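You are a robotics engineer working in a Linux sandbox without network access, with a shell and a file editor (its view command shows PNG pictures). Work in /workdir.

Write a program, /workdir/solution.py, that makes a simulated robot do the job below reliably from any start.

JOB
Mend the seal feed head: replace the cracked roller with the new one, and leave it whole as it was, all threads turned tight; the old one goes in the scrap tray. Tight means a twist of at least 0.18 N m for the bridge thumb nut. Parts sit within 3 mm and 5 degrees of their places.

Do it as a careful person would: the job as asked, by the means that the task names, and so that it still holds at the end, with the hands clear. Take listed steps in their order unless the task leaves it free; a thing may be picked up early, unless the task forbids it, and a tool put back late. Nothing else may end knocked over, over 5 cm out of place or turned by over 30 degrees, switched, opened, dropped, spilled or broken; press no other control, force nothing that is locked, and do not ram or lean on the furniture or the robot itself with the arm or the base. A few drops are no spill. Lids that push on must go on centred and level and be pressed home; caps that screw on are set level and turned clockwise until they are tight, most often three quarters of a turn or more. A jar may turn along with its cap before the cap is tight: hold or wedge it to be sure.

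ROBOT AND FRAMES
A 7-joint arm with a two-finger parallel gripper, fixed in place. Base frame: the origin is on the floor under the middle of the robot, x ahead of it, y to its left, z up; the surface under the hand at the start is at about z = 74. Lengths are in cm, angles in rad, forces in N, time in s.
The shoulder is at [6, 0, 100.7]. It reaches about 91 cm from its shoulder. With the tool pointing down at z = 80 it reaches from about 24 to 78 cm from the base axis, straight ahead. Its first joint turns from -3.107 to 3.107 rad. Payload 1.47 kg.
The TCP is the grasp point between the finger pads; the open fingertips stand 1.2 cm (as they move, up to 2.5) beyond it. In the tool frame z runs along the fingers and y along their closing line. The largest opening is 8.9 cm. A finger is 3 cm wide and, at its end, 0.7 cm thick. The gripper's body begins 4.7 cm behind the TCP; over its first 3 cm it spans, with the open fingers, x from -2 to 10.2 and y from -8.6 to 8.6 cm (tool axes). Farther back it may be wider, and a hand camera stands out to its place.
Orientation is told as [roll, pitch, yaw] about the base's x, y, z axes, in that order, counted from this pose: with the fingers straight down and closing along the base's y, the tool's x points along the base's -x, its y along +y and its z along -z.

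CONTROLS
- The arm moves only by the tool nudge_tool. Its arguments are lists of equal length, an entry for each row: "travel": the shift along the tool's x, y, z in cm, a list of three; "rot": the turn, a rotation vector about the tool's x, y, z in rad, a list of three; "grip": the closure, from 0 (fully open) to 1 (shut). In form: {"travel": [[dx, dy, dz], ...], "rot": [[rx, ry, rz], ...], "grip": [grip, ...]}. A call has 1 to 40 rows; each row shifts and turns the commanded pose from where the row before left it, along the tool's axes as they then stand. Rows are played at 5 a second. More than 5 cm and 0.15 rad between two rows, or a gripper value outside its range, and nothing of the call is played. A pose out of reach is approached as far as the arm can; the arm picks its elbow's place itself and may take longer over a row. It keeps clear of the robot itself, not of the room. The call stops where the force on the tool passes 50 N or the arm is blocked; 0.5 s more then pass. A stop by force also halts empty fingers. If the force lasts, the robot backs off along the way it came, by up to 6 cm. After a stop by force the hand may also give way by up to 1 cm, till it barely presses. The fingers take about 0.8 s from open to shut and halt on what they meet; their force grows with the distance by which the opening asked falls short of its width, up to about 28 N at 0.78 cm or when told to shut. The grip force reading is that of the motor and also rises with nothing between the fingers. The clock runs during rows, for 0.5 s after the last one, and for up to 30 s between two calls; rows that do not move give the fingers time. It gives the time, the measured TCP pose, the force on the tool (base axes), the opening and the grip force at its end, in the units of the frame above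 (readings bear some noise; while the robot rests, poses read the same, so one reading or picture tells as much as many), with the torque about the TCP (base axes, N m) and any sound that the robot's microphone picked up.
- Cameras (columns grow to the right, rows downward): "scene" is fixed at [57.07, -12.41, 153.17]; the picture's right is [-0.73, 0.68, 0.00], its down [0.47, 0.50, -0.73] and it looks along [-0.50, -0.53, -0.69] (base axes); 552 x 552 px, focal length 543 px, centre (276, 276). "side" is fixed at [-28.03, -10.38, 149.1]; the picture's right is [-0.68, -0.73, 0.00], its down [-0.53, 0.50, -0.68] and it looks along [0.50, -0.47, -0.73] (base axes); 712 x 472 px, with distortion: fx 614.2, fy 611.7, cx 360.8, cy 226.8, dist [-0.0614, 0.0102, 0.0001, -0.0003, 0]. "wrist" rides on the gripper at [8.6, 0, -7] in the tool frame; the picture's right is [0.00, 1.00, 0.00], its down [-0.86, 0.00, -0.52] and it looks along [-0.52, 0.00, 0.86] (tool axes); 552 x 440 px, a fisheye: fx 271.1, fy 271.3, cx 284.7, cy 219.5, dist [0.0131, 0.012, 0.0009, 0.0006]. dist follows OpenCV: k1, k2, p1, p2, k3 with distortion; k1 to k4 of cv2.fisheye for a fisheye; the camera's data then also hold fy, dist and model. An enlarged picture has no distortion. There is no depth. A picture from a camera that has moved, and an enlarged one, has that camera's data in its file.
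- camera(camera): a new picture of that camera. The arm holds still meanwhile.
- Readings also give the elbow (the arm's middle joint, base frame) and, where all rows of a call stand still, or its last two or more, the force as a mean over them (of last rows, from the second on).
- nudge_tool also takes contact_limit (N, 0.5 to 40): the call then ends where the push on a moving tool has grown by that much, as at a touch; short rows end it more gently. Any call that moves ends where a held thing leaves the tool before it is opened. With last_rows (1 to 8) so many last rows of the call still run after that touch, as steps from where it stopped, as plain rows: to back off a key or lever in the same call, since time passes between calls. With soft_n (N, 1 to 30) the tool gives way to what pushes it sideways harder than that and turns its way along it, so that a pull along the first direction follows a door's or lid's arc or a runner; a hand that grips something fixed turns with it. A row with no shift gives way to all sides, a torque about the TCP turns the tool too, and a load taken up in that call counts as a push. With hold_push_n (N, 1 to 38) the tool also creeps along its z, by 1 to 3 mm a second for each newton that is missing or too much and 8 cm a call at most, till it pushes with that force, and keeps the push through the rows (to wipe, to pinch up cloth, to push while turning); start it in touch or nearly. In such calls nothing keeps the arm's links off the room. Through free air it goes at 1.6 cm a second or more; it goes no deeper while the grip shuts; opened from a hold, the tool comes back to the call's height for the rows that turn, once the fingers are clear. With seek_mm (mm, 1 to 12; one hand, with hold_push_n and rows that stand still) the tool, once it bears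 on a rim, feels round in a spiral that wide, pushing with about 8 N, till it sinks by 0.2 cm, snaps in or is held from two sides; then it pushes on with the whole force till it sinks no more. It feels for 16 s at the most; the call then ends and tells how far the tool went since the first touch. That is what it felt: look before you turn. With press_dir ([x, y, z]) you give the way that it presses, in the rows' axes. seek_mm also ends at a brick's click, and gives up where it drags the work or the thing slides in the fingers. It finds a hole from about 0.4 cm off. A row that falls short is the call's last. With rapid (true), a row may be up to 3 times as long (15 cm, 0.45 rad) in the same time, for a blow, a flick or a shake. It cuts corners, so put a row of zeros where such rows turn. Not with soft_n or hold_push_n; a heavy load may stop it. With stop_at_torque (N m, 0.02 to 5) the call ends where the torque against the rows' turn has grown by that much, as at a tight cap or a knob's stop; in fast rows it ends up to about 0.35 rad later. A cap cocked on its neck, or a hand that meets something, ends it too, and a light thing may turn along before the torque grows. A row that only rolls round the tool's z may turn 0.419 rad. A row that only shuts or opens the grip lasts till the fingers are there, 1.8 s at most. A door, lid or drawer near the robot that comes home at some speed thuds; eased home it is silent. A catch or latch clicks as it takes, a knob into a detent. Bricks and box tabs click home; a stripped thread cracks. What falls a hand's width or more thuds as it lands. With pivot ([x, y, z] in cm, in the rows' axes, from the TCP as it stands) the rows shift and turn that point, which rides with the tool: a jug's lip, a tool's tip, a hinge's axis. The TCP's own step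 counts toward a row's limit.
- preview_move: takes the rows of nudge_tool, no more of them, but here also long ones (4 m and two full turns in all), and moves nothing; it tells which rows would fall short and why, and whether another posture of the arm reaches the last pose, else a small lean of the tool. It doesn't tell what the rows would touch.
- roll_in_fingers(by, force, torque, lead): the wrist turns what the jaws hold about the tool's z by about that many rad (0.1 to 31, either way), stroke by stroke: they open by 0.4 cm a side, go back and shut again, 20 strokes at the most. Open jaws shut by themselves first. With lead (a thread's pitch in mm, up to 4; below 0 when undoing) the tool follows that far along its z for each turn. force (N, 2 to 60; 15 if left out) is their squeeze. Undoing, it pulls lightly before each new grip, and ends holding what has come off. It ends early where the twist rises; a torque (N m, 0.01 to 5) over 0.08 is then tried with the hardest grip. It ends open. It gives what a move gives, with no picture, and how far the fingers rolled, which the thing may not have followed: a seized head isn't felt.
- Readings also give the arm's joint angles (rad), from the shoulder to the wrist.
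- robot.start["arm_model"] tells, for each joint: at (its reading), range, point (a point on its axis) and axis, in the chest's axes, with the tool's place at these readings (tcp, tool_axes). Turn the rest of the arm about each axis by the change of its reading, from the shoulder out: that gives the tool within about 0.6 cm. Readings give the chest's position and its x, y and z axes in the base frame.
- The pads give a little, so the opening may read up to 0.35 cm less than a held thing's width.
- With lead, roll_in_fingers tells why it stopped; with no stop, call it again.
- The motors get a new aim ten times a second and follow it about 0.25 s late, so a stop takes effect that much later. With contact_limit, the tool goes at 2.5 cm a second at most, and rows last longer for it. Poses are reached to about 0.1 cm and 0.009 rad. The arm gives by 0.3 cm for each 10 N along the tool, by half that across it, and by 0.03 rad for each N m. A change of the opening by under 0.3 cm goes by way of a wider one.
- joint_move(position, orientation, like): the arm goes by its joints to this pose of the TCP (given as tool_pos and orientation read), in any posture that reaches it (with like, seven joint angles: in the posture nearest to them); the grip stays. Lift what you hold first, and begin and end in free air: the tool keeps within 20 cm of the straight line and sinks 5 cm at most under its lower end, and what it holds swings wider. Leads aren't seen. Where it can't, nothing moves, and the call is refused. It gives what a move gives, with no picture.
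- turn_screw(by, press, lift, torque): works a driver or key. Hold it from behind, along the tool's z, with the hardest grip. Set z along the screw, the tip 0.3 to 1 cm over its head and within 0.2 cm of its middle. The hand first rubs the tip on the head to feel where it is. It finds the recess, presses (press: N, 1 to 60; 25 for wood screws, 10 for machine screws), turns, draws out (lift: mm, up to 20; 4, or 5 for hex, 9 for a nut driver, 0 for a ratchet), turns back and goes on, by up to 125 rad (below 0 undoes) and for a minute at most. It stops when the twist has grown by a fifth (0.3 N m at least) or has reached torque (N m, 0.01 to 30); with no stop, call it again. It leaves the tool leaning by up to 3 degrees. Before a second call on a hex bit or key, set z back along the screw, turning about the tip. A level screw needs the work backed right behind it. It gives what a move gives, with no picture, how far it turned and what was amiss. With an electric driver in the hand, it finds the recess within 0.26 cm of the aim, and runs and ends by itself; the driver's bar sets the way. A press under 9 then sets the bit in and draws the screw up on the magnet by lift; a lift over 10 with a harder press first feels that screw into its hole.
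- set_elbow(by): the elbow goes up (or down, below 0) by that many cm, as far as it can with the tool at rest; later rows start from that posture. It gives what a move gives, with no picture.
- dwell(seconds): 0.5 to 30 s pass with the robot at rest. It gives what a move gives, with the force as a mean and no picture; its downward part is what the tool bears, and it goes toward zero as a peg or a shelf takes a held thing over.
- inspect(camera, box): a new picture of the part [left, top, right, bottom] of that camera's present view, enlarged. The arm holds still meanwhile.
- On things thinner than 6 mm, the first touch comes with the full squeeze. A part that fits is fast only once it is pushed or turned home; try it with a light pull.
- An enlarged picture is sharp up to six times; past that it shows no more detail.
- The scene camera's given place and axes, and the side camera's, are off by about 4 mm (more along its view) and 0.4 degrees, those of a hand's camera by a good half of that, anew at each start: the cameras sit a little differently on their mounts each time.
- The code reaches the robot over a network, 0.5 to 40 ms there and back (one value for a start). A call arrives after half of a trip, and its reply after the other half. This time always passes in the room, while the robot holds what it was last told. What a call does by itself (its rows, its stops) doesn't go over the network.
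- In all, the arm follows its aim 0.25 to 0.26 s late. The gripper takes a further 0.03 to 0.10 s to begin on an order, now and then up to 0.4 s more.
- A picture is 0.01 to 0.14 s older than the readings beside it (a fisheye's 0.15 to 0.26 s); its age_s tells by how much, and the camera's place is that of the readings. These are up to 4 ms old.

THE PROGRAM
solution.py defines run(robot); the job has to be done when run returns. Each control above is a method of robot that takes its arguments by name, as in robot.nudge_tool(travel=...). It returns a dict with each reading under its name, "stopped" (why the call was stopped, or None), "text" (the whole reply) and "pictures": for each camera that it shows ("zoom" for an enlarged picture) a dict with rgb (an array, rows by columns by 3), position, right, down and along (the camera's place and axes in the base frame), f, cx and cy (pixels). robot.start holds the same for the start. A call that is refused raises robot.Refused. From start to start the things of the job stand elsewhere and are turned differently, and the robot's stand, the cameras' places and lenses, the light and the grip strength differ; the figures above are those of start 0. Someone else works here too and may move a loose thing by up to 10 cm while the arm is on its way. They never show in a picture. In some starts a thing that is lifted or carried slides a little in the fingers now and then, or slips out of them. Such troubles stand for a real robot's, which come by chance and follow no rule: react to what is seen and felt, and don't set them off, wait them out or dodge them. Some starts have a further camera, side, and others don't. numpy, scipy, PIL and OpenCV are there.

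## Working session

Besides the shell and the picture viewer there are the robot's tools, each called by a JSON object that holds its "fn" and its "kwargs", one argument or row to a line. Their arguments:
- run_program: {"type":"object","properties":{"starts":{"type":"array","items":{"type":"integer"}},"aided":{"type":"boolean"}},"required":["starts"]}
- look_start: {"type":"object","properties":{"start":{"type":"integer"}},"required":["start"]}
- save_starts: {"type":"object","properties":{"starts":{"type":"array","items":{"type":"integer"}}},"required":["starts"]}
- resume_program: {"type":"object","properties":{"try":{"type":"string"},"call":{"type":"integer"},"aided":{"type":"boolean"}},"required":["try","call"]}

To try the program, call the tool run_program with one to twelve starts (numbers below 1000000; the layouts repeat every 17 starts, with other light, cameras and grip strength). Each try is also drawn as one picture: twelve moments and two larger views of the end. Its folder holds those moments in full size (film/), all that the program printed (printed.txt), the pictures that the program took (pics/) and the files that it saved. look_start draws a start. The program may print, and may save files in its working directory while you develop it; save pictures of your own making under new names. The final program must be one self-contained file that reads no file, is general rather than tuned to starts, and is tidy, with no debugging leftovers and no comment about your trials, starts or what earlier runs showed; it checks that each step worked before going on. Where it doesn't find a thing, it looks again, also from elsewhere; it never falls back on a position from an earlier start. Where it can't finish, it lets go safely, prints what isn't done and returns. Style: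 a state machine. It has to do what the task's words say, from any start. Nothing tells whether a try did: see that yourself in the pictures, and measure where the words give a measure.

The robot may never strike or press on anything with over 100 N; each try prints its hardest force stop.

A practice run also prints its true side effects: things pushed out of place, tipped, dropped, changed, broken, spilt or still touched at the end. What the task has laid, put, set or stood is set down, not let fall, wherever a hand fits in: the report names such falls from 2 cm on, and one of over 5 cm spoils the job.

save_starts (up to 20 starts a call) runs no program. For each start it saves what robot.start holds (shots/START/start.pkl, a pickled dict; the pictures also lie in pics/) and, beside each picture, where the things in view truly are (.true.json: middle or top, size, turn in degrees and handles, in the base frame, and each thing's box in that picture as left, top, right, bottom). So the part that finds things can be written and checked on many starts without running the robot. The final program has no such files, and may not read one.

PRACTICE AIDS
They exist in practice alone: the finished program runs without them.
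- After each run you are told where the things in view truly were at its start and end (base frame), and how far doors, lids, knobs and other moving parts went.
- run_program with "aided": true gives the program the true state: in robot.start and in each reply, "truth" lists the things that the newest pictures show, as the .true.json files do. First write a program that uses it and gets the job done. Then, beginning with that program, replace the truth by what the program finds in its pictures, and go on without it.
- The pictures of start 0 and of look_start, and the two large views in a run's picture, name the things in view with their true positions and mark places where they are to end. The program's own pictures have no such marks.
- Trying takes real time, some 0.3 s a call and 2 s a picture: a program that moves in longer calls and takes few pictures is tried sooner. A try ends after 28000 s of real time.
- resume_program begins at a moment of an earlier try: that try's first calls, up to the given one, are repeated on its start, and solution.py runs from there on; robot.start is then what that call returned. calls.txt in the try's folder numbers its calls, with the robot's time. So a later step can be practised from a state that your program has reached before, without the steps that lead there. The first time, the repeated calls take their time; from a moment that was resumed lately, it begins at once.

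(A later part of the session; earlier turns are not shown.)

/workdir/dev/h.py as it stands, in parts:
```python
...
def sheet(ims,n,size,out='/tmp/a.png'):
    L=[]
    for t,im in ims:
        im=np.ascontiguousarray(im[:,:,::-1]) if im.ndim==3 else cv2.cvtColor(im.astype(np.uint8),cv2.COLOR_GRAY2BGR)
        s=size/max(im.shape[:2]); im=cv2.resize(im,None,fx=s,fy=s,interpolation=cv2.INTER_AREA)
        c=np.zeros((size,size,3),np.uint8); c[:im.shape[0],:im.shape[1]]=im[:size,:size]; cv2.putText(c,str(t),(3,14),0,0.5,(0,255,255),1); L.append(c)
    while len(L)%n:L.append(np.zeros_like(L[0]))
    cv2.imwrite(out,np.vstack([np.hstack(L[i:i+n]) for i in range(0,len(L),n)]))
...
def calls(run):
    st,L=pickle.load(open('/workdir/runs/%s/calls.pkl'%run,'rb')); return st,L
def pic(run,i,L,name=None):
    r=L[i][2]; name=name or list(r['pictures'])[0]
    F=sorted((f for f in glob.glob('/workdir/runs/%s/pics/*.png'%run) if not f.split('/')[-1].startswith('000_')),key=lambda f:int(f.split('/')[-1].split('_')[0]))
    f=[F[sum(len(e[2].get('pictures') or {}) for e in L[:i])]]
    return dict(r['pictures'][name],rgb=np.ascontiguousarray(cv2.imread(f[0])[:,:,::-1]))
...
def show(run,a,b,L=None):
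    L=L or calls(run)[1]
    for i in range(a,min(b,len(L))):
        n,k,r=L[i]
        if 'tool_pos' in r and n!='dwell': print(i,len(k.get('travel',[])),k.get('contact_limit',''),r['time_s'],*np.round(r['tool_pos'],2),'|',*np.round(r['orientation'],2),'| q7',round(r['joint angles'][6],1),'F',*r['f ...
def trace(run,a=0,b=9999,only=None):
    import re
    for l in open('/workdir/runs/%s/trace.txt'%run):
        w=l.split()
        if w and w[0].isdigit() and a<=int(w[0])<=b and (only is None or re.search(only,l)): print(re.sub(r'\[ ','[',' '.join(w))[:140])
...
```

```bash
cd /workdir/dev; python3 -c "
from h import *
trace('015_start4',270,520)
"
```

```text
276 edges 1 0.3 [65.015 2.492 80.484] d [0. 0. 0.062] up 1.000 0.513
277 LIFT flange 461.4 cpu 90
280 edges 2 0.2 [65.136 2.596 83.914] d [0.012 0.004 0. ] up 1.000 0.526
280 edges 1 1.5 [65.136 2.596 83.914] d [0. 0. 1.] up 1.000 0.52
280 edges 3 0.9 [65.136 2.584 83.926] d [-0. -0.012 0.012] up 1.000 0.529
280 edges 4 0.1 [65.136 2.578 83.932] d [-0. -0.006 0.006] up 1.000 0.532
280 edges 3 0.3 [65.136 2.586 83.924] d [-0. -0.01 0.01] up 1.000 0.53
280 edges 4 0.1 [65.136 2.586 83.924] d [0. 0. 0.] up 1.000 0.532
280 PARK flange 464.4 cpu 92
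288 region [69.037 17.846 74.61 ] 0.882
288 edges 2 0.4 [69.037 17.798 74.61 ] d [0. -0.048 0. ] up 1.000 0.6
288 edges 2 0.4 [69.037 17.798 74.61 ] d [0. -0.048 0. ] up 1.000 0.6
288 edges 2 0.8 [69.025 17.804 74.61 ] d [-0.012 0.006 0. ] up -1.000 0.385
288 NEXT flange 479.6 cpu 92
288 GRASP cracked roller 479.6 cpu 92
293 edges 1 0.3 [65.015 2.492 78.678] d [0. 0. -0.032] up 1.000 0.542
298 edges 1 0.3 [65.015 2.492 78.676] d [0. 0. -0.002] up 1.000 0.544
299 LIFT cracked roller 493.2 cpu 93
302 edges 2 0.2 [65.045 2.542 84.396] d [0.048 0.06 -0. ] up 1.000 0.674
302 edges 1 1.5 [65.045 2.542 84.409] d [0. 0. 1.013] up 1.000 0.678
302 edges 3 0.9 [65.045 2.524 84.426] d [0. -0.018 0.03 ] up 1.000 0.685
302 edges 4 0.1 [65.045 2.522 84.428] d [0. -0.002 0.002] up 1.000 0.685
302 edges 3 0.3 [65.045 2.522 84.429] d [0. -0.02 0.02] up 1.000 0.684
302 edges 4 0.1 [65.045 2.524 84.427] d [-0. 0.002 -0.002] up 1.000 0.684
302 SCRAP cracked roller 497.2 cpu 95
304 DROP cracked roller [-9.933 0.085 13.146]
306 RECOVER cracked roller 503.8 cpu 95 the cracked roller slipped out of the fingers
307 SEARCH cracked roller 505.2 cpu 95
321 locate [60.641 -26.31 76.89 ] [-0.992 -0.129 0. ] 0.697 0.511
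321 GRASP cracked roller 523.5 cpu 127
326 region [60.541 -26.31 76.89 ] 0.865
326 edges 2 0.4 [60.583 -26.28 76.89 ] d [-0.058 0.03 0. ] up 0.000 0.575
326 edges 2 0.4 [60.583 -26.28 76.89 ] d [0.042 0.03 0. ] up 0.000 0.575
331 region [60.333 -26.03 76.89 ] 0.486
331 edges 2 0.4 [60.583 -26.028 76.89 ] d [0. 0.252 0. ] up 0.000 0.656
331 edges 2 0.4 [60.585 -26.03 76.89 ] d [0.252 0. 0. ] up 0.000 0.656
332 LIFT cracked roller 573.4 cpu 143
335 edges 2 0.2 [59.995 -25.929 79.84 ] d [-0.072 0.109 0.028] up 0.001 0.608
335 edges 1 1.5 [59.995 -25.929 79.848] d [0. 0. 1.008] up 0.001 0.611
335 edges 3 0.9 [60.025 -25.925 79.805] d [0.03 0.004 -0.035] up -0.037 0.626
335 edges 4 0.1 [60.013 -25.927 79.793] d [-0.012 -0.002 -0.012] up -0.045 0.626
335 edges 3 0.3 [60.022 -25.926 79.806] d [0.026 0.004 -0.042] up -0.035 0.627
335 edges 4 0.1 [60.008 -25.927 79.797] d [-0.013 -0.002 -0.009] up -0.040 0.626
335 SCRAP cracked roller 576.3 cpu 145
343 find_tray [76.745 -28.781 74.01 ] 0.94
343 SCRAP cracked roller 589.1 cpu 147
350 find_tray [87.807 -38.361 74.01 ] 0.716
350 SCRAP cracked roller 599.7 cpu 148
350 RECOVER cracked roller 599.7 cpu 148 the hand can't get into the tray
350 LIFT cracked roller 599.7 cpu 148
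353 edges 2 0.2 [76.769 -28.849 89.901] d [0.11 -0.001 0.185] up -1.000 0.58
353 edges 1 1.5 [76.769 -28.849 89.887] d [0. 0. 0.986] up -1.000 0.588
353 edges 3 0.9 [76.776 -28.853 89.877] d [0.007 -0.004 -0.024] up -1.000 0.589
353 edges 4 0.1 [76.782 -28.857 89.86 ] d [0.006 -0.004 -0.017] up -1.000 0.589
353 edges 3 0.3 [76.783 -28.857 89.865] d [0.014 -0.008 -0.022] up -1.000 0.59
353 edges 4 0.1 [76.783 -28.858 89.863] d [0.001 -0. -0.003] up -1.000 0.59
353 PARK cracked roller 603.7 cpu 150
360 edges 2 0.2 [53.054 -18.082 76.871] d [0.014 0.003 -0.005] up -1.000 0.615
360 edges 1 1.5 [53.054 -18.082 76.863] d [0. 0. 0.992] up -1.000 0.615
360 edges 3 0.9 [53.054 -18.106 76.812] d [-0. -0.024 -0.059] up -1.000 0.62
360 edges 4 0.1 [53.048 -18.101 76.814] d [-0.006 0.005 0.003] up -1.000 0.621
360 edges 3 0.3 [53.054 -18.103 76.814] d [-0. -0.021 -0.048] up -1.000 0.62
360 edges 4 0.1 [53.048 -18.108 76.812] d [-0.006 -0.005 -0.003] up -1.000 0.62
360 RECOVER cracked roller 620.8 cpu 152 the cracked roller doesn't touch down where it should
360 LIFT cracked roller 620.8 cpu 152
363 edges 2 0.2 [53.018 -18.163 79.912] d [0.034 -0.04 0.078] up -1.000 0.544
363 edges 1 1.5 [53.018 -18.163 79.873] d [0. 0. 0.96] up -1.000 0.553
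363 edges 3 0.9 [53.017 -18.221 79.775] d [-0.001 -0.058 -0.137] up -1.000 0.61
363 edges 4 0.1 [53.023 -18.211 79.804] d [0.006 0.01 0.03 ] up -1.000 0.603
363 edges 3 0.3 [53.017 -18.22 79.774] d [-0.001 -0.057 -0.099] up -1.000 0.61
363 edges 4 0.1 [53.023 -18.211 79.803] d [0.006 0.01 0.03 ] up -1.000 0.604
363 PARK cracked roller 625.9 cpu 155
371 edges 2 0.2 [43.174 -6.072 78.335] d [0.002 -0.008 0.016] up -1.000 0.59
371 edges 1 1.5 [43.174 -6.072 78.331] d [0. 0. 0.996] up -1.000 0.591
371 edges 3 0.9 [43.174 -6.069 78.329] d [0. 0.003 -0.005] up -1.000 0.594
371 edges 4 0.1 [43.174 -6.065 78.329] d [0. 0.004 0. ] up -1.000 0.594
371 edges 3 0.3 [43.174 -6.066 78.329] d [0. 0.005 -0.002] up -1.000 0.594
371 edges 4 0.1 [43.174 -6.066 78.343] d [-0. -0. 0.013] up -1.000 0.593
371 RECOVER cracked roller 643.8 cpu 158 the cracked roller doesn't touch down where it should
371 LIFT cracked roller 643.8 cpu 158
374 edges 2 0.2 [43.085 -6.132 81.247] d [0.03 0.018 -0.036] up -1.000 0.558
374 edges 1 1.5 [43.085 -6.132 81.242] d [0. 0. 0.995] up -1.000 0.558
374 edges 3 0.9 [43.085 -6.118 81.247] d [0. 0.013 0. ] up -1.000 0.561
374 edges 4 0.1 [43.085 -6.121 81.239] d [0. -0.003 -0.008] up -1.000 0.561
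374 edges 3 0.3 [43.085 -6.118 81.242] d [0. 0.013 0. ] up -1.000 0.561
374 edges 4 0.1 [43.085 -6.121 81.234] d [0. -0.003 -0.008] up -1.000 0.561
374 PARK cracked roller 649.0 cpu 160
382 edges 2 0.2 [43.023 14.056 77.815] d [-0.04 -0.007 0.014] up -1.000 0.588
382 edges 1 1.5 [43.023 14.056 77.809] d [0. 0. 0.993] up -1.000 0.589
382 edges 3 0.9 [43.023 13.981 77.764] d [0. -0.075 -0.051] up -0.999 0.585
382 edges 4 0.1 [43.035 13.975 77.732] d [0.012 -0.006 -0.032] up -0.999 0.587
382 edges 3 0.3 [43.023 13.984 77.761] d [0. -0.072 -0.048] up -0.999 0.585
382 edges 4 0.1 [43.023 13.975 77.663] d [0. -0.009 -0.098] up -1.000 0.595
382 RECOVER cracked roller 666.7 cpu 162 the cracked roller doesn't touch down where it should
382 LIFT cracked roller 666.7 cpu 162
385 edges 2 0.2 [42.937 14.024 80.785] d [0.034 -0.007 0.014] up -1.000 0.523
385 edges 1 1.5 [42.937 14.024 80.782] d [0. 0. 0.996] up -1.000 0.526
385 edges 3 0.9 [42.937 14.016 80.761] d [-0. -0.008 -0.024] up -1.000 0.531
385 edges 4 0.1 [42.937 14.013 80.753] d [-0. -0.003 -0.008] up -1.000 0.531
385 edges 3 0.3 [42.937 14.018 80.758] d [-0. -0.006 -0.023] up -1.000 0.532
385 edges 4 0.1 [42.943 14.011 80.753] d [0.006 -0.006 -0.005] up -1.000 0.532
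385 PARK cracked roller 671.4 cpu 164
393 edges 2 0.2 [60.916 24.033 76.905] d [-0.03 -0.015 -0.004] up -1.000 0.578
393 edges 1 1.5 [60.916 24.033 76.891] d [0. 0. 0.986] up -1.000 0.579
393 edges 3 0.9 [60.936 23.999 76.811] d [0.02 -0.034 -0.094] up -1.000 0.608
393 edges 4 0.1 [60.94 24.003 76.816] d [0.004 0.005 0.005] up -1.000 0.611
393 edges 3 0.3 [60.934 24.003 76.81 ] d [0.018 -0.031 -0.081] up -1.000 0.607
393 edges 4 0.1 [60.941 24.003 76.812] d [0.007 -0. 0.003] up -1.000 0.611
393 RECOVER cracked roller 690.0 cpu 167 the cracked roller doesn't touch down where it should
393 LIFT cracked roller 690.0 cpu 167
396 edges 2 0.2 [60.919 24.054 79.842] d [0.079 0.039 0.01 ] up -1.000 0.583
396 edges 1 1.5 [60.919 24.054 79.834] d [0. 0. 0.992] up -1.000 0.587
396 edges 3 0.9 [60.932 24.031 79.788] d [0.013 -0.023 -0.054] up -1.000 0.603
396 edges 4 0.1 [60.941 24.04 79.782] d [0.009 0.008 -0.005] up -1.000 0.602
396 edges 3 0.3 [60.933 24.03 79.774] d [0.014 -0.024 -0.059] up -1.000 0.603
396 edges 4 0.1 [60.941 24.04 79.777] d [0.008 0.011 0.003] up -1.000 0.602
396 PARK cracked roller 694.8 cpu 168
404 edges 2 0.2 [39.107 5.929 77.712] d [0. 0.03 -0.059] up -1.000 0.587
404 edges 1 1.5 [39.107 5.929 77.71 ] d [0. 0. 0.998] up -1.000 0.587
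404 edges 3 0.9 [39.107 5.94 77.718] d [-0. 0.011 0.005] up -1.000 0.587
404 edges 4 0.1 [39.119 5.934 77.713] d [0.012 -0.006 -0.005] up -1.000 0.591
404 edges 3 0.3 [39.107 5.929 77.708] d [0. -0.001 -0.003] up -1.000 0.588
404 edges 4 0.1 [39.119 5.927 77.698] d [0.012 -0.002 -0.01 ] up -1.000 0.592
404 RECOVER cracked roller 712.9 cpu 171 the cracked roller doesn't touch down where it should
404 LIFT cracked roller 712.9 cpu 171
407 edges 2 0.2 [39.031 5.928 80.691] d [0.018 0.004 -0.007] up -1.000 0.572
407 edges 1 1.5 [39.031 5.928 80.686] d [0. 0. 0.995] up -1.000 0.573
407 edges 3 0.9 [39.031 5.936 80.675] d [-0. 0.008 -0.016] up -1.000 0.576
407 edges 4 0.1 [39.031 5.941 80.691] d [0. 0.005 0.016] up -1.000 0.576
407 edges 3 0.3 [39.031 5.938 80.675] d [-0. 0.01 -0.011] up -1.000 0.576
407 edges 4 0.1 [39.043 5.938 80.675] d [0.012 -0. -0. ] up -1.000 0.576
407 PARK cracked roller 717.7 cpu 173
415 edges 2 0.2 [43.073 -14.004 76.821] d [-0.018 -0.03 0.059] up -1.000 0.598
415 edges 1 1.5 [43.073 -14.004 76.81 ] d [0. 0. 0.989] up -1.000 0.599
415 edges 3 0.9 [43.073 -13.996 76.805] d [-0. 0.008 -0.016] up -1.000 0.609
415 edges 4 0.1 [43.073 -13.997 76.789] d [-0. -0.001 -0.016] up -1.000 0.609
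415 edges 3 0.3 [43.073 -13.994 76.799] d [0. 0.01 -0.011] up -1.000 0.609
415 edges 4 0.1 [43.073 -13.996 76.803] d [0. -0.002 0.004] up -1.000 0.61
415 RECOVER cracked roller 736.4 cpu 175 the cracked roller doesn't touch down where it should
415 RETREAT cracked roller 736.4 cpu 175
```

View /workdir/runs/015_start4/film.png

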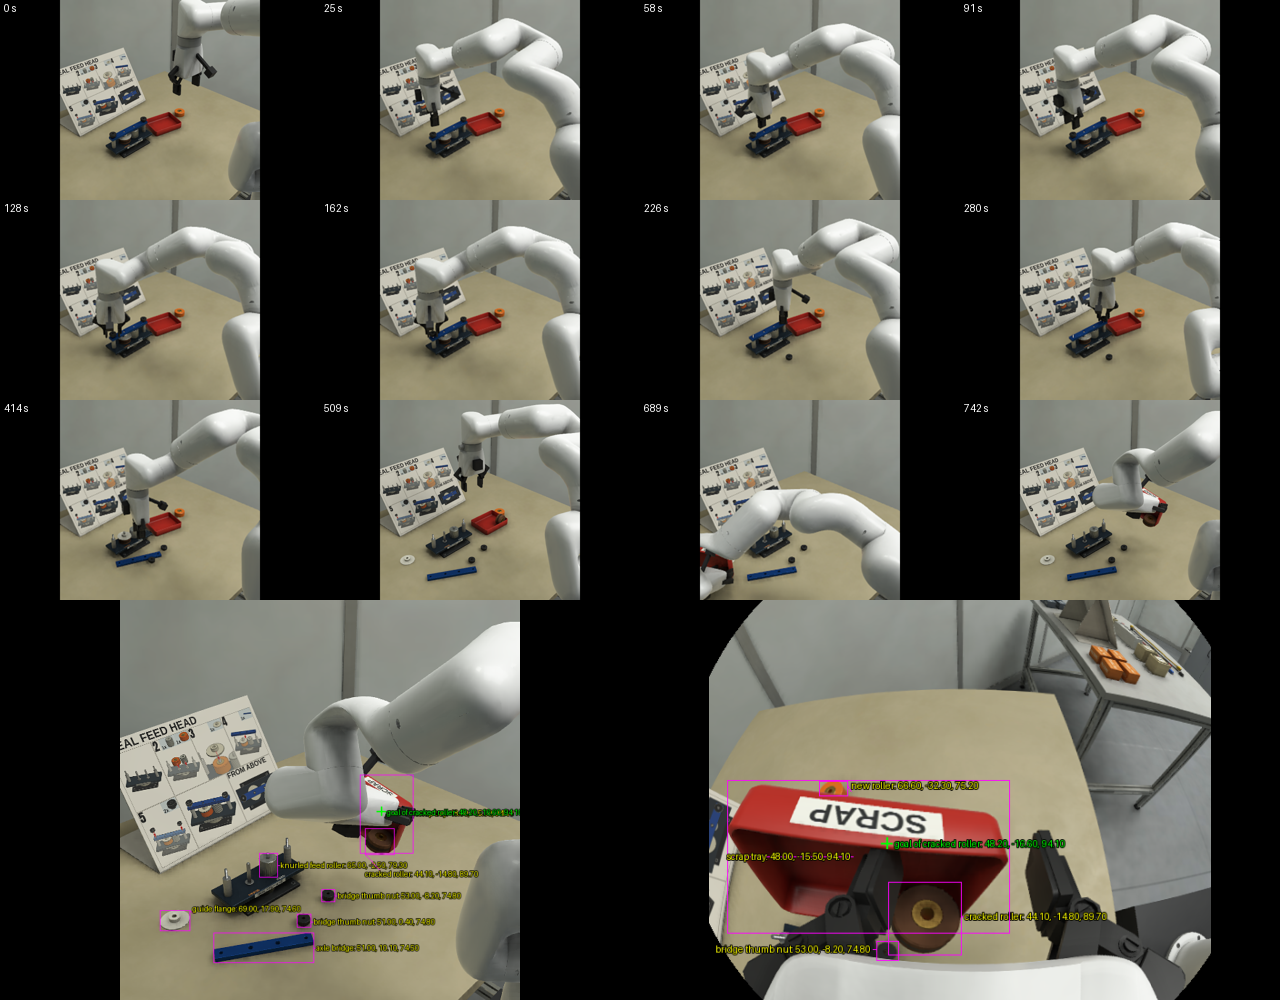

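```bash
cd /workdir/dev; python3 -c "
from h import *
trace('015_start6',330,470,only='[A-Z]{4}|locate|tray|region')
show('015_start6',368,400)
"
```

```text
336 region [19.975 -47.878 74.57 ] 0.773
336 NEXT flange 595.6 cpu 153
336 GRASP cracked roller 595.6 cpu 153
349 LIFT cracked roller 611.0 cpu 153
352 SCRAP cracked roller 614.9 cpu 155
354 DROP cracked roller [-9.051 3.27 12.902]
356 RECOVER cracked roller 621.9 cpu 155 the cracked roller slipped out of the fingers
357 SEARCH cracked roller 623.2 cpu 155
371 locate [10.383 -54.119 75.166] [0. 0. 1.] 0.86 0.583
371 GRASP cracked roller 640.9 cpu 195
375 region [10.383 -54.119 75.166] 0.902
380 region [10.395 -54.229 75.166] 0.889
381 LIFT cracked roller 689.6 cpu 207
384 SCRAP cracked roller 692.3 cpu 208
388 find_tray [-14.904 -51.334 73.97 ] 2.097
388 SCRAP cracked roller 697.7 cpu 210
392 find_tray [-23.775 -67.361 73.97 ] 1.546
392 SCRAP cracked roller 703.0 cpu 211
398 find_tray [-25.577 -88.31 73.97 ] 2.097
398 SCRAP cracked roller 710.2 cpu 213
398 RECOVER cracked roller 710.2 cpu 213 the hand can't get into the tray
398 LIFT cracked roller 710.2 cpu 213
401 PARK cracked roller 714.9 cpu 215
407 RECOVER cracked roller 731.1 cpu 218 the cracked roller doesn't touch down where it should
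407 LIFT cracked roller 731.1 cpu 218
410 PARK cracked roller 736.4 cpu 219
416 RECOVER cracked roller 749.9 cpu 222 the cracked roller doesn't touch down where it should
416 LIFT cracked roller 749.9 cpu 222
419 PARK cracked roller 754.7 cpu 224
425 RECOVER cracked roller 767.6 cpu 226 the cracked roller doesn't touch down where it should
425 LIFT cracked roller 767.6 cpu 226
428 PARK cracked roller 772.5 cpu 227
434 RECOVER cracked roller 785.5 cpu 229 the cracked roller doesn't touch down where it should
434 LIFT cracked roller 785.5 cpu 229
437 PARK cracked roller 789.6 cpu 230
444 RECOVER cracked roller 802.4 cpu 232 the cracked roller doesn't touch down where it should
444 LIFT cracked roller 802.4 cpu 232
447 PARK cracked roller 806.8 cpu 234
454 RECOVER cracked roller 820.9 cpu 236 the cracked roller doesn't touch down where it should
454 RETREAT cracked roller 820.9 cpu 236
368 15  639.9 10.51 -53.7 89.92 | 0.0 0.0 -0.24 | q7 1.7 F -0.3 -0.5 0.2 o 6.46 
371 14  674.2 10.34 -54.09 88.43 | 0.0 0.0 1.57 | q7 -0.1 F -0.7 0.9 0.2 o 6.65 
372 13 5 677.4 10.32 -54.06 82.24 | 0.0 0.0 1.57 | q7 -0.1 F -0.4 0.1 -1.1 o 6.65 
375 3  680.0 10.4 -54.2 80.24 | 0.0 0.0 1.57 | q7 -0.1 F 0.1 -0.6 -0.2 o 6.65 
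376 6 5 681.7 10.34 -54.2 77.25 | 0.0 0.0 1.57 | q7 -0.1 F -0.3 0.3 -0.5 o 6.65 
377 2  682.6 10.43 -54.12 77.23 | 0.0 0.0 1.57 | q7 -0.1 F 0.5 -0.7 -1.1 o 6.65 
380 1  689.6 10.45 -54.13 77.27 | -0.0 -0.0 1.57 | q7 -0.1 F -1.3 0.9 2.7 o 5.27 
381 6 15 691.3 10.46 -54.07 80.25 | -0.0 -0.0 1.57 | q7 -0.1 F 0.3 -0.7 -0.9 o 5.27 
384 4  695.2 10.22 -53.95 88.84 | -0.0 -0.0 1.57 | q7 -0.1 F 0.4 0.0 -2.0 o 5.27 
385 5  696.7 4.19 -52.37 88.77 | 0.0 0.01 2.1 | q7 -0.7 F 0.2 0.4 -2.6 o 5.27 
388 9  701.1 -14.66 -51.48 88.85 | -0.0 0.0 3.14 | q7 -2.1 F -1.0 0.3 -1.6 o 5.27 
389 2  702.0 -14.74 -51.51 88.53 | -0.0 0.0 3.14 | q7 -2.1 F 0.0 0.3 -1.7 o 5.27 
392 2  705.4 -14.81 -51.52 89.14 | -0.0 0.0 3.14 | q7 -2.1 F -0.2 0.1 -2.0 o 5.27 
393 6  707.2 -21.87 -64.0 89.17 | -0.0 -0.0 -2.62 | q7 -2.6 F 1.4 0.4 -1.9 o 5.27 
394 3  708.3 -23.26 -67.17 89.24 | -0.0 -0.2 -2.62 | q7 -2.5 F 0.1 -0.5 -1.5 o 5.27 
395 2  709.2 -23.2 -67.3 88.36 | -0.01 -0.2 -2.62 | q7 -2.5 F -0.5 -0.2 -2.5 o 5.27 
398 6 15 713.9 -23.16 -67.33 91.51 | -0.0 -0.2 -2.62 | q7 -2.5 F 0.0 -0.1 -2.5 o 5.27 
```

View /workdir/runs/015_start6/film.png

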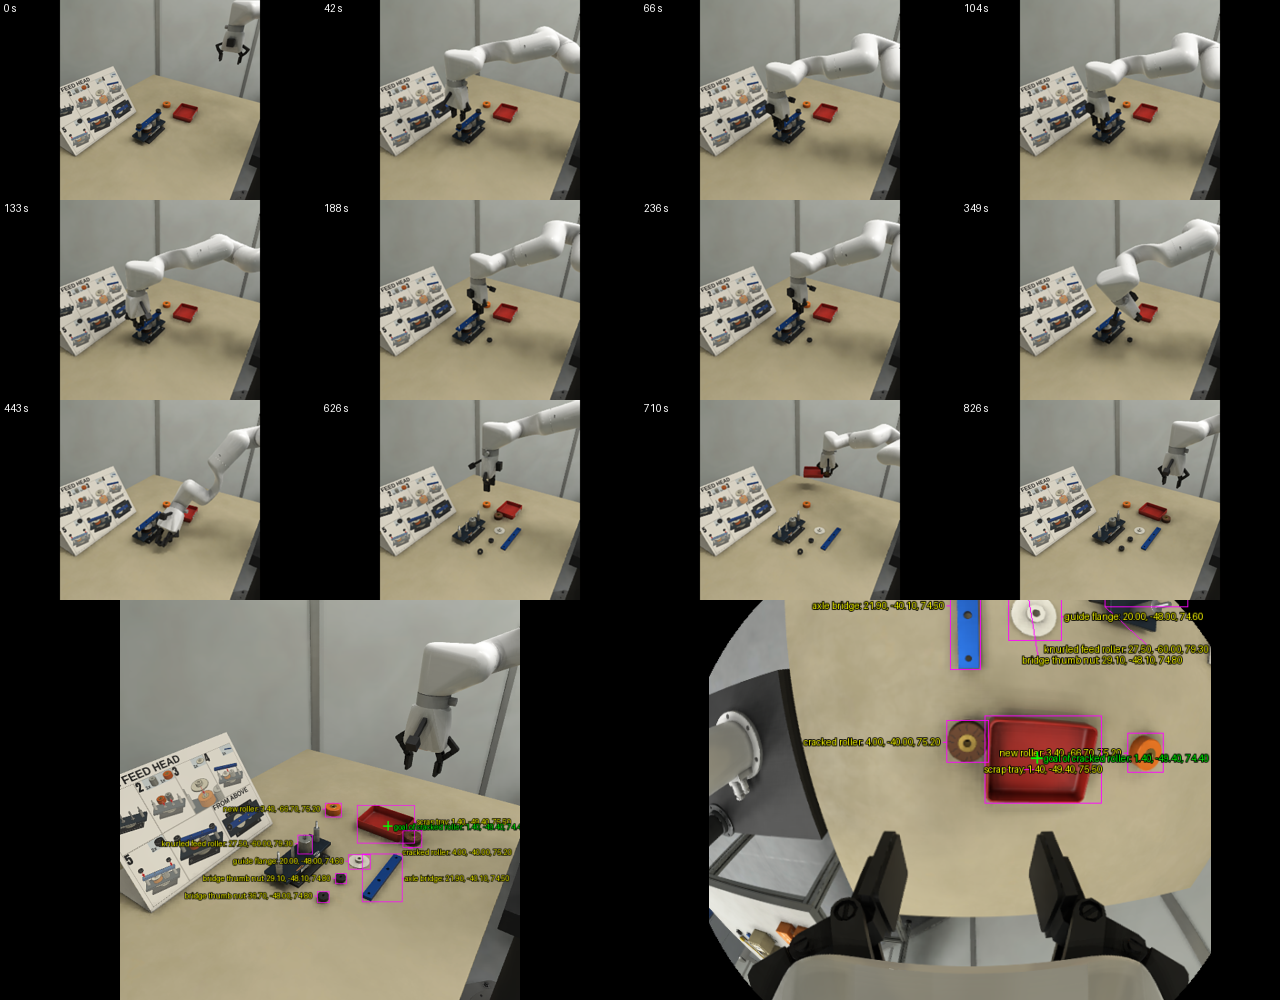

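```bash
cd /workdir/dev; python3 -c "
from h import *
import re
for r in sorted(glob.glob('/workdir/runs/01[345]_*')):
    r=r.split('/')[-1]
    try: st,L=calls(r)
    except Exception: continue
    o=[]
    for l in open('/workdir/runs/%s/trace.txt'%r):
        w=l.split()
        if len(w)>2 and w[1]=='LIFT': o.append('%s%.2f'%(w[2][:2],L[int(w[0])-1][2]['opening']))
    print(r,*o)
trace('015_start9',470,640,only='[A-Z]{4}|locate|tray|region')
show('015_start9',495,520)
"
```

```text
013_start0 fi2.54 se2.47 br2.42 fl2.08 cr4.98 ne4.99
013_start8 fi2.53 se2.59 br2.39 fl2.09 cr5.01 cr4.99
014_start0 fi2.47 se2.49 br2.38 fl2.07 cr5.01 ne4.97 fl2.04 br2.41 fi2.46 se2.50
014_start12 fi2.49 se2.61 br2.42 fl2.08 cr5.01 ne5.00 fl2.08 br2.39 fi2.49 se2.58
014_start7 fi2.48 se2.52 br2.38 fl2.08 cr5.01 ne4.95 ne5.00
014_start8 fi2.50 se2.61 br2.40 fl2.09 cr5.00 ne4.96 fl2.08 br2.42 br2.40 fi2.48 se2.62
015_start1 fi2.55 se2.51 se2.61 se2.58 br2.41 br2.42 fl2.08 cr4.99 ne4.91 fl2.07 fl5.33 fl2.21 br2.40 fi2.48
015_start2 fi2.57 se2.55 se2.58 br2.39 fl2.06 cr4.98 cr5.00 ne5.01 ne4.92 ne4.89 fl2.09 fl2.08 br2.40 br2.40 fi2.55
015_start3 fi2.48 se2.58Traceback (most recent call last):
  File "<string>", line 11, in <module>
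    if len(w)>2 and w[1]=='LIFT': o.append('%s%.2f'%(w[2][:2],L[int(w[0])-1][2]['opening']))
                                                              ~~~~~~~~~~~~~~~~~^^^^^^^^^^^
KeyError: 'opening'
```

```bash
cd /workdir/dev; python3 -c "
from h import *
import re
for r in sorted(glob.glob('/workdir/runs/015_*'))[2:]:
    r=r.split('/')[-1]
    try: st,L=calls(r)
    except Exception: continue
    o=[]
    for l in open('/workdir/runs/%s/trace.txt'%r):
        w=l.split()
        if len(w)>2 and w[1]=='LIFT': o.append('%s%.2f'%(w[2][:2],L[int(w[0])-1][2].get('opening',0)))
    print(r,*o)
trace('015_start9',470,640,only='[A-Z]{4}|locate|tray|region')
show('015_start9',495,520)
"
```

```text
015_start3 fi2.48 se2.58
015_start4 fi2.60 se2.44 br2.40 br2.37 fl2.09 cr5.00 cr5.20 cr0.00 cr0.00 cr0.00 cr0.00 cr0.00 cr0.00
015_start5 fi2.53 fi2.61 fi2.61 se2.58 br2.40 br2.40 fl2.10 fl2.12 cr5.02 ne4.96 ne5.01 fl2.06 br2.41 fi2.61 fi2.60
015_start6 fi2.49 se2.62 se2.61 se2.61 br2.39 br2.38 fl2.05 cr4.97 cr5.27 cr0.00 cr0.00 cr0.00 cr0.00 cr0.00 cr0.00
015_start7 fi2.55 fi2.59 se2.54
015_start9 fi2.53 fi2.63 se2.56 br2.38 br2.41 fl2.05 fl5.60 fl5.43 fl2.20 cr5.00 ne5.01 fl2.17 fl2.18 fl2.09 fl2.11 fl2.16 fl2.13 br2.40 fi2.61
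470 region [66.398 6.022 75.19 ] 0.887
471 LIFT new roller 839.4 cpu 232
474 MOUNT new roller 842.2 cpu 234
489 NEXT new roller 865.5 cpu 236
489 GRASP flange 865.5 cpu 236
494 region [56.922 36.106 74.59 ] 0.834
500 region [50.91 28.338 74.59 ] 0.0
500 RECOVER flange 880.0 cpu 237 the flange isn't where it was
500 SEARCH flange 880.0 cpu 237
515 locate [62.234 31.042 74.62 ] [0. 0. 1.] 0.603 0.591
515 GRASP flange 899.5 cpu 266
519 region [62.234 30.942 74.62 ] 0.783
526 region [62.316 30.93 74.62 ] 0.272
527 LIFT flange 945.1 cpu 270
528 RECOVER flange 947.2 cpu 270 the flange is caught
529 SEARCH flange 948.1 cpu 270
544 locate [62.434 30.654 74.604] [0. 0. 1.] 0.49 0.598
544 GRASP flange 967.6 cpu 308
548 region [62.434 30.554 74.604] 0.75
554 region [62.634 30.544 74.604] 0.258
555 LIFT flange 1011.6 cpu 314
556 RECOVER flange 1013.5 cpu 314 the flange is caught
557 SEARCH flange 1014.6 cpu 314
572 locate [62.434 30.562 74.626] [0. 0. 1.] 0.464 0.59
572 GRASP flange 1033.7 cpu 335
576 region [62.434 30.462 74.626] 0.704
582 region [62.724 30.464 74.626] 0.105
583 LIFT flange 1072.3 cpu 340
584 RECOVER flange 1074.1 cpu 340 the flange is caught
585 SEARCH flange 1075.2 cpu 340
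600 locate [62.308 30.702 74.598] [0. 0. 1.] 0.509 0.574
600 GRASP flange 1094.8 cpu 367
604 region [62.308 30.602 74.598] 0.717
609 region [62.458 30.634 74.598] 0.151
610 LIFT flange 1137.8 cpu 372
613 PARK flange 1140.6 cpu 373
614 RECOVER flange 1143.2 cpu 373 the flange slipped out of the fingers
615 SEARCH flange 1144.4 cpu 373
631 locate [61.214 31.93 74.62 ] [0. 0. 1.] 0.802 0.585
631 GRASP flange 1164.2 cpu 393
635 region [61.214 31.93 74.62 ] 0.788
495 2  876.2 56.89 36.17 79.98 | -0.0 0.0 -1.57 | q7 -0.8 F 0.6 -0.1 0.2 o 3.84 
496 6 5 878.0 57.02 36.17 77.07 | -0.0 0.0 -1.57 | q7 -0.8 F -1.8 -0.1 0.3 o 3.84 
497 2  878.9 56.92 36.18 77.02 | -0.0 0.0 -1.57 | q7 -0.8 F 0.0 -0.5 0.5 o 3.84 
500 4  881.9 56.95 36.05 88.53 | 0.0 -0.01 -1.57 | q7 -0.8 F 0.4 0.1 0.3 o 4.02 
501 8  884.1 56.84 36.18 97.94 | 0.0 0.0 -2.52 | q7 0.1 F 0.2 0.3 -0.2 o 3.99 
506 15  889.0 61.84 31.71 89.82 | 0.0 0.0 1.76 | q7 1.9 F 0.2 -0.7 -0.2 o 3.99 
509 15  893.8 61.93 31.76 90.06 | 0.0 0.0 -2.62 | q7 0.1 F -0.6 -0.4 0.4 o 3.99 
512 15  898.5 61.95 31.69 90.1 | 0.0 -0.0 -0.73 | q7 -1.7 F 0.0 -0.2 -0.4 o 4.05 
515 7  931.5 62.28 32.18 88.5 | 0.0 0.0 -1.57 | q7 -0.9 F 0.6 -0.5 0.1 o 3.85 
516 13 5 934.6 62.25 32.12 81.97 | 0.0 -0.0 -1.57 | q7 -0.9 F 0.2 0.1 0.8 o 3.85 
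519 3  937.5 62.16 32.19 80.07 | 0.0 -0.0 -1.57 | q7 -0.9 F -0.3 -0.3 0.1 o 3.85 
```

```bash
cd /workdir/dev; python3 -c "
from h import *
st,L=calls('015_start9')
show('015_start9',520,530,L); show('015_start9',549,557,L); show('015_start9',605,616,L)
for i in (514,525,543,608): print([(t['name'],t.get('centre')) for t in L[i][2].get('truth',[])])
ims=[(i,pic('015_start9',i,L)['rgb']) for i in range(500,615) if L[i][0] in('inspect','camera') and i in (514,518,525,547,553,608,612,543)]
sheet(ims,4,330)
"
```

```text
520 2  938.4 62.25 32.1 80.07 | 0.0 0.0 -1.57 | q7 -0.9 F 0.0 0.2 0.2 o 3.85 
521 7 5 940.4 62.26 32.03 77.01 | 0.0 -0.0 -1.57 | q7 -0.9 F 0.1 0.2 -1.2 o 3.85 
522 2  941.3 62.26 32.05 77.05 | 0.0 -0.0 -1.57 | q7 -0.9 F -0.1 0.4 -0.2 o 3.85 
523 2  942.3 62.24 32.2 77.04 | 0.0 -0.0 -1.57 | q7 -0.9 F 0.2 -0.4 0.8 o 3.85 
526 1  945.1 62.24 32.2 77.06 | 0.0 -0.0 -1.57 | q7 -0.9 F -0.4 0.3 0.3 o 2.17 
527 6 15 947.2 62.18 32.16 79.16 | -0.0 0.01 -1.57 | q7 -0.9 F 0.1 0.4 -1.9 o 2.17 row 6: the force on the tool changed by a
528 1  948.1 62.23 32.2 79.17 | -0.01 0.0 -1.56 | q7 -0.9 F 0.7 -0.2 -0.1 o 3.62 
529 4  949.7 62.03 32.31 88.35 | 0.0 0.0 -1.56 | q7 -0.9 F 0.1 -0.5 -0.6 o 3.98 
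549 2  1006.4 62.4 31.73 80.02 | -0.0 -0.0 -1.57 | q7 -0.9 F -0.6 0.3 0.9 o 3.77 
550 6 5 1008.1 62.46 31.74 77.09 | 0.0 -0.0 -1.57 | q7 -0.9 F 0.2 0.2 -0.1 o 3.77 
551 2  1009.0 62.45 31.73 77.08 | 0.0 -0.0 -1.57 | q7 -0.9 F 0.0 -0.2 0.3 o 3.77 
554 1  1011.6 62.47 31.73 76.97 | 0.0 -0.0 -1.57 | q7 -0.9 F -0.5 0.0 0.3 o 2.18 
555 6 15 1013.5 62.45 31.74 78.97 | 0.0 0.0 -1.57 | q7 -0.9 F 0.4 0.0 -2.2 o 2.18 row 6: the force on the tool changed by a
556 1  1014.6 62.46 31.75 79.01 | 0.0 0.0 -1.57 | q7 -0.9 F -0.1 -0.2 0.3 o 3.62 
605 6 5 1134.1 62.11 31.71 76.98 | 0.0 0.0 -1.31 | q7 -1.1 F 0.5 0.0 -0.8 o 3.77 
606 2  1135.0 62.03 31.71 77.0 | 0.0 0.0 -1.3 | q7 -1.1 F 0.2 -0.1 0.0 o 3.77 
609 1  1137.8 62.04 31.72 77.02 | 0.0 0.0 -1.3 | q7 -1.1 F 0.2 0.2 0.8 o 2.11 
610 6 15 1139.5 61.98 31.6 79.05 | -0.0 0.0 -1.3 | q7 -1.1 F 3.2 2.8 -12.6 o 2.11 
613 5  1143.2 62.8 32.32 85.47 | 0.04 0.01 -1.3 | q7 -1.1 F 0.3 -0.4 1.1 o 0.01 row 3: the held thing left the tool; the 
614 1  1144.4 62.7 32.29 85.22 | 0.04 0.01 -1.3 | q7 -1.1 F -0.3 0.2 -0.4 o 3.62 
615 2  1145.3 62.63 32.37 88.26 | 0.04 0.01 -1.3 | q7 -1.1 F -0.7 0.3 0.4 o 4.0 
[('new roller', [65.0, 22.6, 78.7]), ('knurled feed roller', [65.0, 17.5, 79.3]), ('guide flange', [62.3, 31.0, 74.6]), ('axle bridge', [43.0, 23.9, 74.5]), ('bridge thumb nut', [52.8, 20.2, 74.8]), ('bridge thumb nut', [53.0, 28.0, 74.8]), ('cracked roller', [48.3, -2.5, 75.6]), ('scrap', None), ('leaflet', [88.4, 12.0, 87.3]), ('scrap tray', [48.4, -2.1, 75.5])]
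[('new roller', [65.0, 22.6, 78.7]), ('knurled feed roller', [65.0, 17.5, 79.3]), ('guide flange', [62.3, 31.0, 74.6]), ('axle bridge', [43.0, 23.9, 74.5]), ('bridge thumb nut', [52.8, 20.2, 74.8]), ('bridge thumb nut', [53.0, 28.0, 74.8]), ('cracked roller', [48.3, -2.5, 75.6]), ('scrap', None), ('leaflet', [88.4, 12.0, 87.3]), ('scrap tray', [48.4, -2.1, 75.5])]
[('new roller', [65.0, 22.6, 78.7]), ('knurled feed roller', [65.0, 17.5, 79.3]), ('guide flange', [62.5, 30.7, 74.6]), ('axle bridge', [43.0, 23.9, 74.5]), ('bridge thumb nut', [52.8, 20.2, 74.8]), ('bridge thumb nut', [53.0, 28.0, 74.8]), ('cracked roller', [48.3, -2.5, 75.6]), ('scrap', None), ('leaflet', [88.4, 12.0, 87.3]), ('scrap tray', [48.4, -2.1, 75.5])]
[('new roller', [65.0, 22.6, 78.7]), ('knurled feed roller', [65.0, 17.5, 79.3]), ('guide flange', [62.3, 30.7, 74.6]), ('axle bridge', [43.0, 23.9, 74.5]), ('bridge thumb nut', [52.8, 20.2, 74.8]), ('bridge thumb nut', [53.0, 28.0, 74.8]), ('cracked roller', [48.3, -2.5, 75.6]), ('scrap', None), ('leaflet', [88.4, 12.0, 87.3]), ('scrap tray', [48.4, -2.1, 75.5])]
```

View /tmp/a.png

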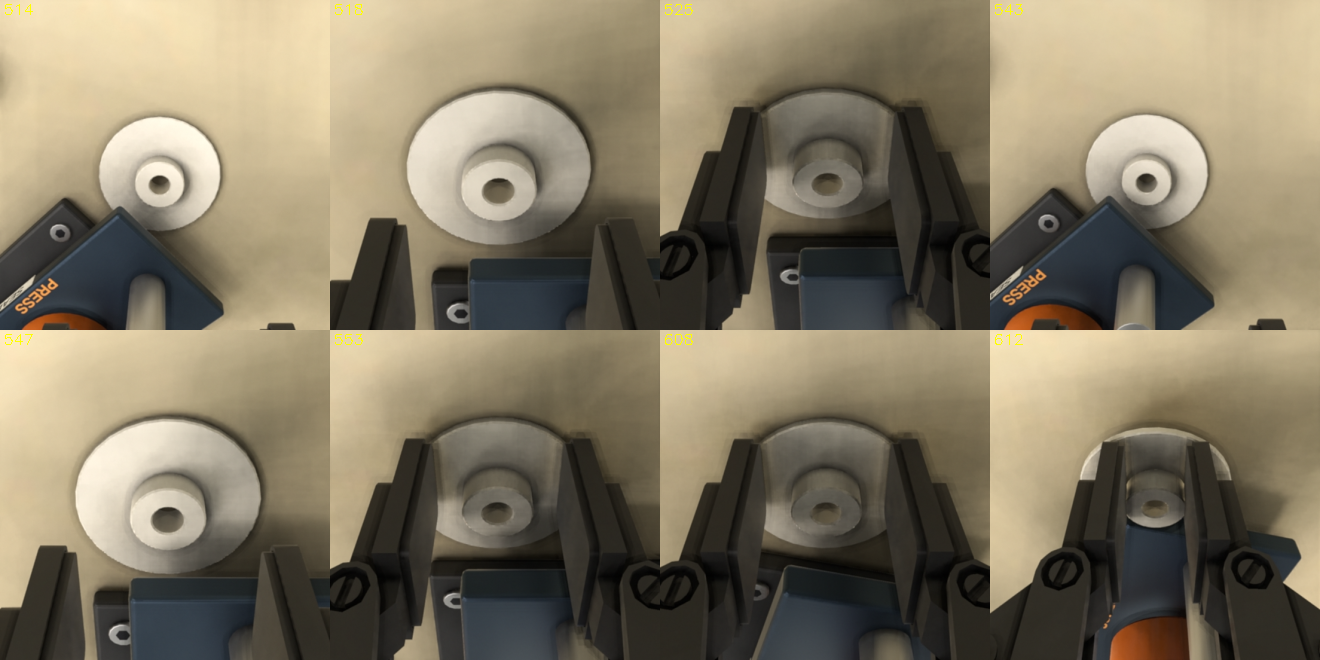

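```bash
cd /workdir/dev; python3 -c "
from h import *
st,L=calls('015_start7')
trace('015_start7',100,420,only='DROP|RECOV|locate|edges|region')
" | tail -60
```

```text
249 locate [27.349 -58.033 74.854] [0. 0. 1.] 0.69 0.588
253 region [27.349 -58.133 74.854] 0.549
253 edges 2 0.4 [27.351 -58.051 74.854] d [0.002 -0.018 0. ] up 1.000 0.683
253 edges 2 0.4 [27.349 -58.051 74.854] d [0. 0.082 0. ] up 1.000 0.681
253 edges 2 0.8 [27.345 -58.051 74.854] d [-0.006 0. 0. ] up -1.000 0.314
258 region [24.951 -55.651 74.854] 0.0
258 edges 2 0.4 [27.351 -58.051 74.854] d [0. 0. 0.] up 1.000 0.0
258 edges 2 0.4 [24.703 -55.609 74.854] d [-0.248 0.042 0. ] up 1.000 0.193
258 edges 2 0.8 [25.328 -56.192 74.854] d [0.625 -0.584 0. ] up -1.000 0.217
258 RECOVER second nut 481.4 cpu 130 the second nut isn't where it was
273 locate [27.341 -58.021 74.82 ] [0. 0. 1.] 0.642 0.609
277 region [27.341 -58.121 74.82 ] 0.577
277 edges 2 0.4 [27.339 -58.043 74.82 ] d [-0.002 -0.022 0. ] up 1.000 0.685
277 edges 2 0.4 [27.339 -58.043 74.82 ] d [-0.002 0.078 0. ] up 1.000 0.682
277 edges 2 0.8 [27.333 -58.049 74.82 ] d [-0.006 -0.006 0. ] up -1.000 0.316
285 region [26.139 -62.243 74.82 ] 0.0
285 edges 2 0.4 [27.339 -58.043 74.82 ] d [0. 0. 0.] up 1.000 0.0
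285 edges 2 0.4 [26.139 -62.243 74.82 ] d [0. 0. 0.] up 1.000 0.0
285 edges 2 0.8 [27.339 -58.043 74.82 ] d [0. 0. 0.] up -1.000 0.0
285 RECOVER second nut 546.1 cpu 171 the second nut isn't where it was
300 locate [27.343 -58.033 74.884] [0. 0. 1.] 0.702 0.602
304 region [27.343 -58.133 74.884] 0.673
304 edges 2 0.4 [27.341 -58.063 74.884] d [-0.002 -0.03 0. ] up 1.000 0.679
304 edges 2 0.4 [27.341 -58.063 74.884] d [-0.002 0.07 0. ] up 1.000 0.679
304 edges 2 0.8 [27.335 -58.069 74.884] d [-0.006 -0.006 0. ] up -1.000 0.312
309 region [24.941 -55.063 74.884] 0.0
309 edges 2 0.4 [27.341 -58.063 74.884] d [0. 0. 0.] up 1.000 0.0
309 edges 2 0.4 [25.401 -54.755 74.884] d [0.46 0.308 0. ] up 1.000 0.239
309 edges 2 0.8 [26.327 -55.47 74.884] d [0.926 -0.716 0. ] up -1.000 0.171
309 RECOVER second nut 608.2 cpu 217 the second nut isn't where it was
324 locate [27.335 -58.021 74.802] [0. 0. 1.] 0.645 0.598
328 region [27.435 -58.121 74.802] 0.699
328 edges 2 0.4 [27.353 -58.043 74.802] d [0.018 -0.022 0. ] up 1.000 0.687
328 edges 2 0.4 [27.353 -58.043 74.802] d [-0.082 0.078 0. ] up 1.000 0.686
328 edges 2 0.8 [27.353 -58.043 74.802] d [0. -0. 0.] up -1.000 0.312
333 region [24.953 -61.043 74.802] -0.153
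333 edges 2 0.4 [27.353 -58.043 74.802] d [0. 0. 0.] up 1.000 0.0
333 edges 2 0.4 [24.953 -61.043 74.802] d [0. 0. 0.] up 1.000 0.0
333 edges 2 0.8 [27.353 -58.043 74.802] d [0. 0. 0.] up -1.000 0.0
333 RECOVER second nut 670.0 cpu 263 the second nut isn't where it was
348 locate [27.343 -58.025 74.85 ] [0. 0. 1.] 0.704 0.604
352 region [27.343 -58.125 74.85 ] 0.703
352 edges 2 0.4 [27.349 -58.067 74.85 ] d [0.006 -0.042 0. ] up 1.000 0.678
352 edges 2 0.4 [27.349 -58.067 74.85 ] d [0.006 0.058 0. ] up 1.000 0.678
352 edges 2 0.8 [27.343 -58.068 74.85 ] d [-0.006 -0.001 0. ] up -1.000 0.314
359 region [25.549 -61.667 74.85 ] 0.0
359 edges 2 0.4 [27.349 -58.067 74.85 ] d [0. 0. 0.] up 1.000 0.0
359 edges 2 0.4 [25.549 -61.667 74.85 ] d [0. 0. 0.] up 1.000 0.0
359 edges 2 0.8 [27.349 -58.067 74.85 ] d [0. 0. 0.] up -1.000 0.0
359 RECOVER second nut 733.8 cpu 302 the second nut isn't where it was
374 locate [27.337 -58.027 74.85 ] [0. 0. 1.] 0.672 0.589
378 region [27.337 -58.127 74.85 ] 0.706
378 edges 2 0.4 [27.337 -58.055 74.85 ] d [0. -0.028 0. ] up 1.000 0.681
378 edges 2 0.4 [27.337 -58.057 74.85 ] d [0. 0.07 0. ] up 1.000 0.678
378 edges 2 0.8 [27.337 -58.061 74.85 ] d [0. -0.006 0. ] up -1.000 0.313
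383 region [25.537 -61.655 74.85 ] 0.0
383 edges 2 0.4 [27.337 -58.055 74.85 ] d [0. 0. 0.] up 1.000 0.0
383 edges 2 0.4 [25.537 -61.655 74.85 ] d [0. 0. 0.] up 1.000 0.0
383 edges 2 0.8 [27.337 -58.055 74.85 ] d [0. 0. 0.] up -1.000 0.0
383 RECOVER second nut 795.6 cpu 345 the second nut isn't where it was
```

```bash
cd /workdir/dev; python3 -c "
from h import *
r='015_start7'
st,L=calls(r)
show(r,249,259,L)
ims=[(i,pic(r,i,L)['rgb']) for i in (242,245,248,252,257,284) if L[i][0] in('inspect','camera')]
sheet(ims,3,330)
"
```

```text
249 12  471.4 27.41 -57.99 88.41 | 0.0 0.0 1.58 | q7 0.2 F 0.8 0.3 -0.7 o 4.2 
250 14 5 474.7 27.41 -58.12 81.81 | 0.0 0.0 1.57 | q7 0.2 F 0.5 0.0 0.1 o 4.2 
253 3  477.5 27.4 -58.06 79.92 | 0.0 0.0 1.57 | q7 0.2 F 0.5 0.5 0.1 o 4.2 
254 7 5 479.5 27.38 -58.01 76.86 | 0.0 0.0 1.57 | q7 0.2 F -0.8 0.0 -0.3 o 4.2 
255 2  480.4 27.36 -58.01 76.87 | 0.0 0.0 1.57 | q7 0.2 F 0.5 0.3 0.7 o 4.2 
258 4  483.2 27.29 -57.94 88.74 | 0.0 0.0 1.57 | q7 0.2 F 0.8 -0.4 -0.5 o 4.2 
```

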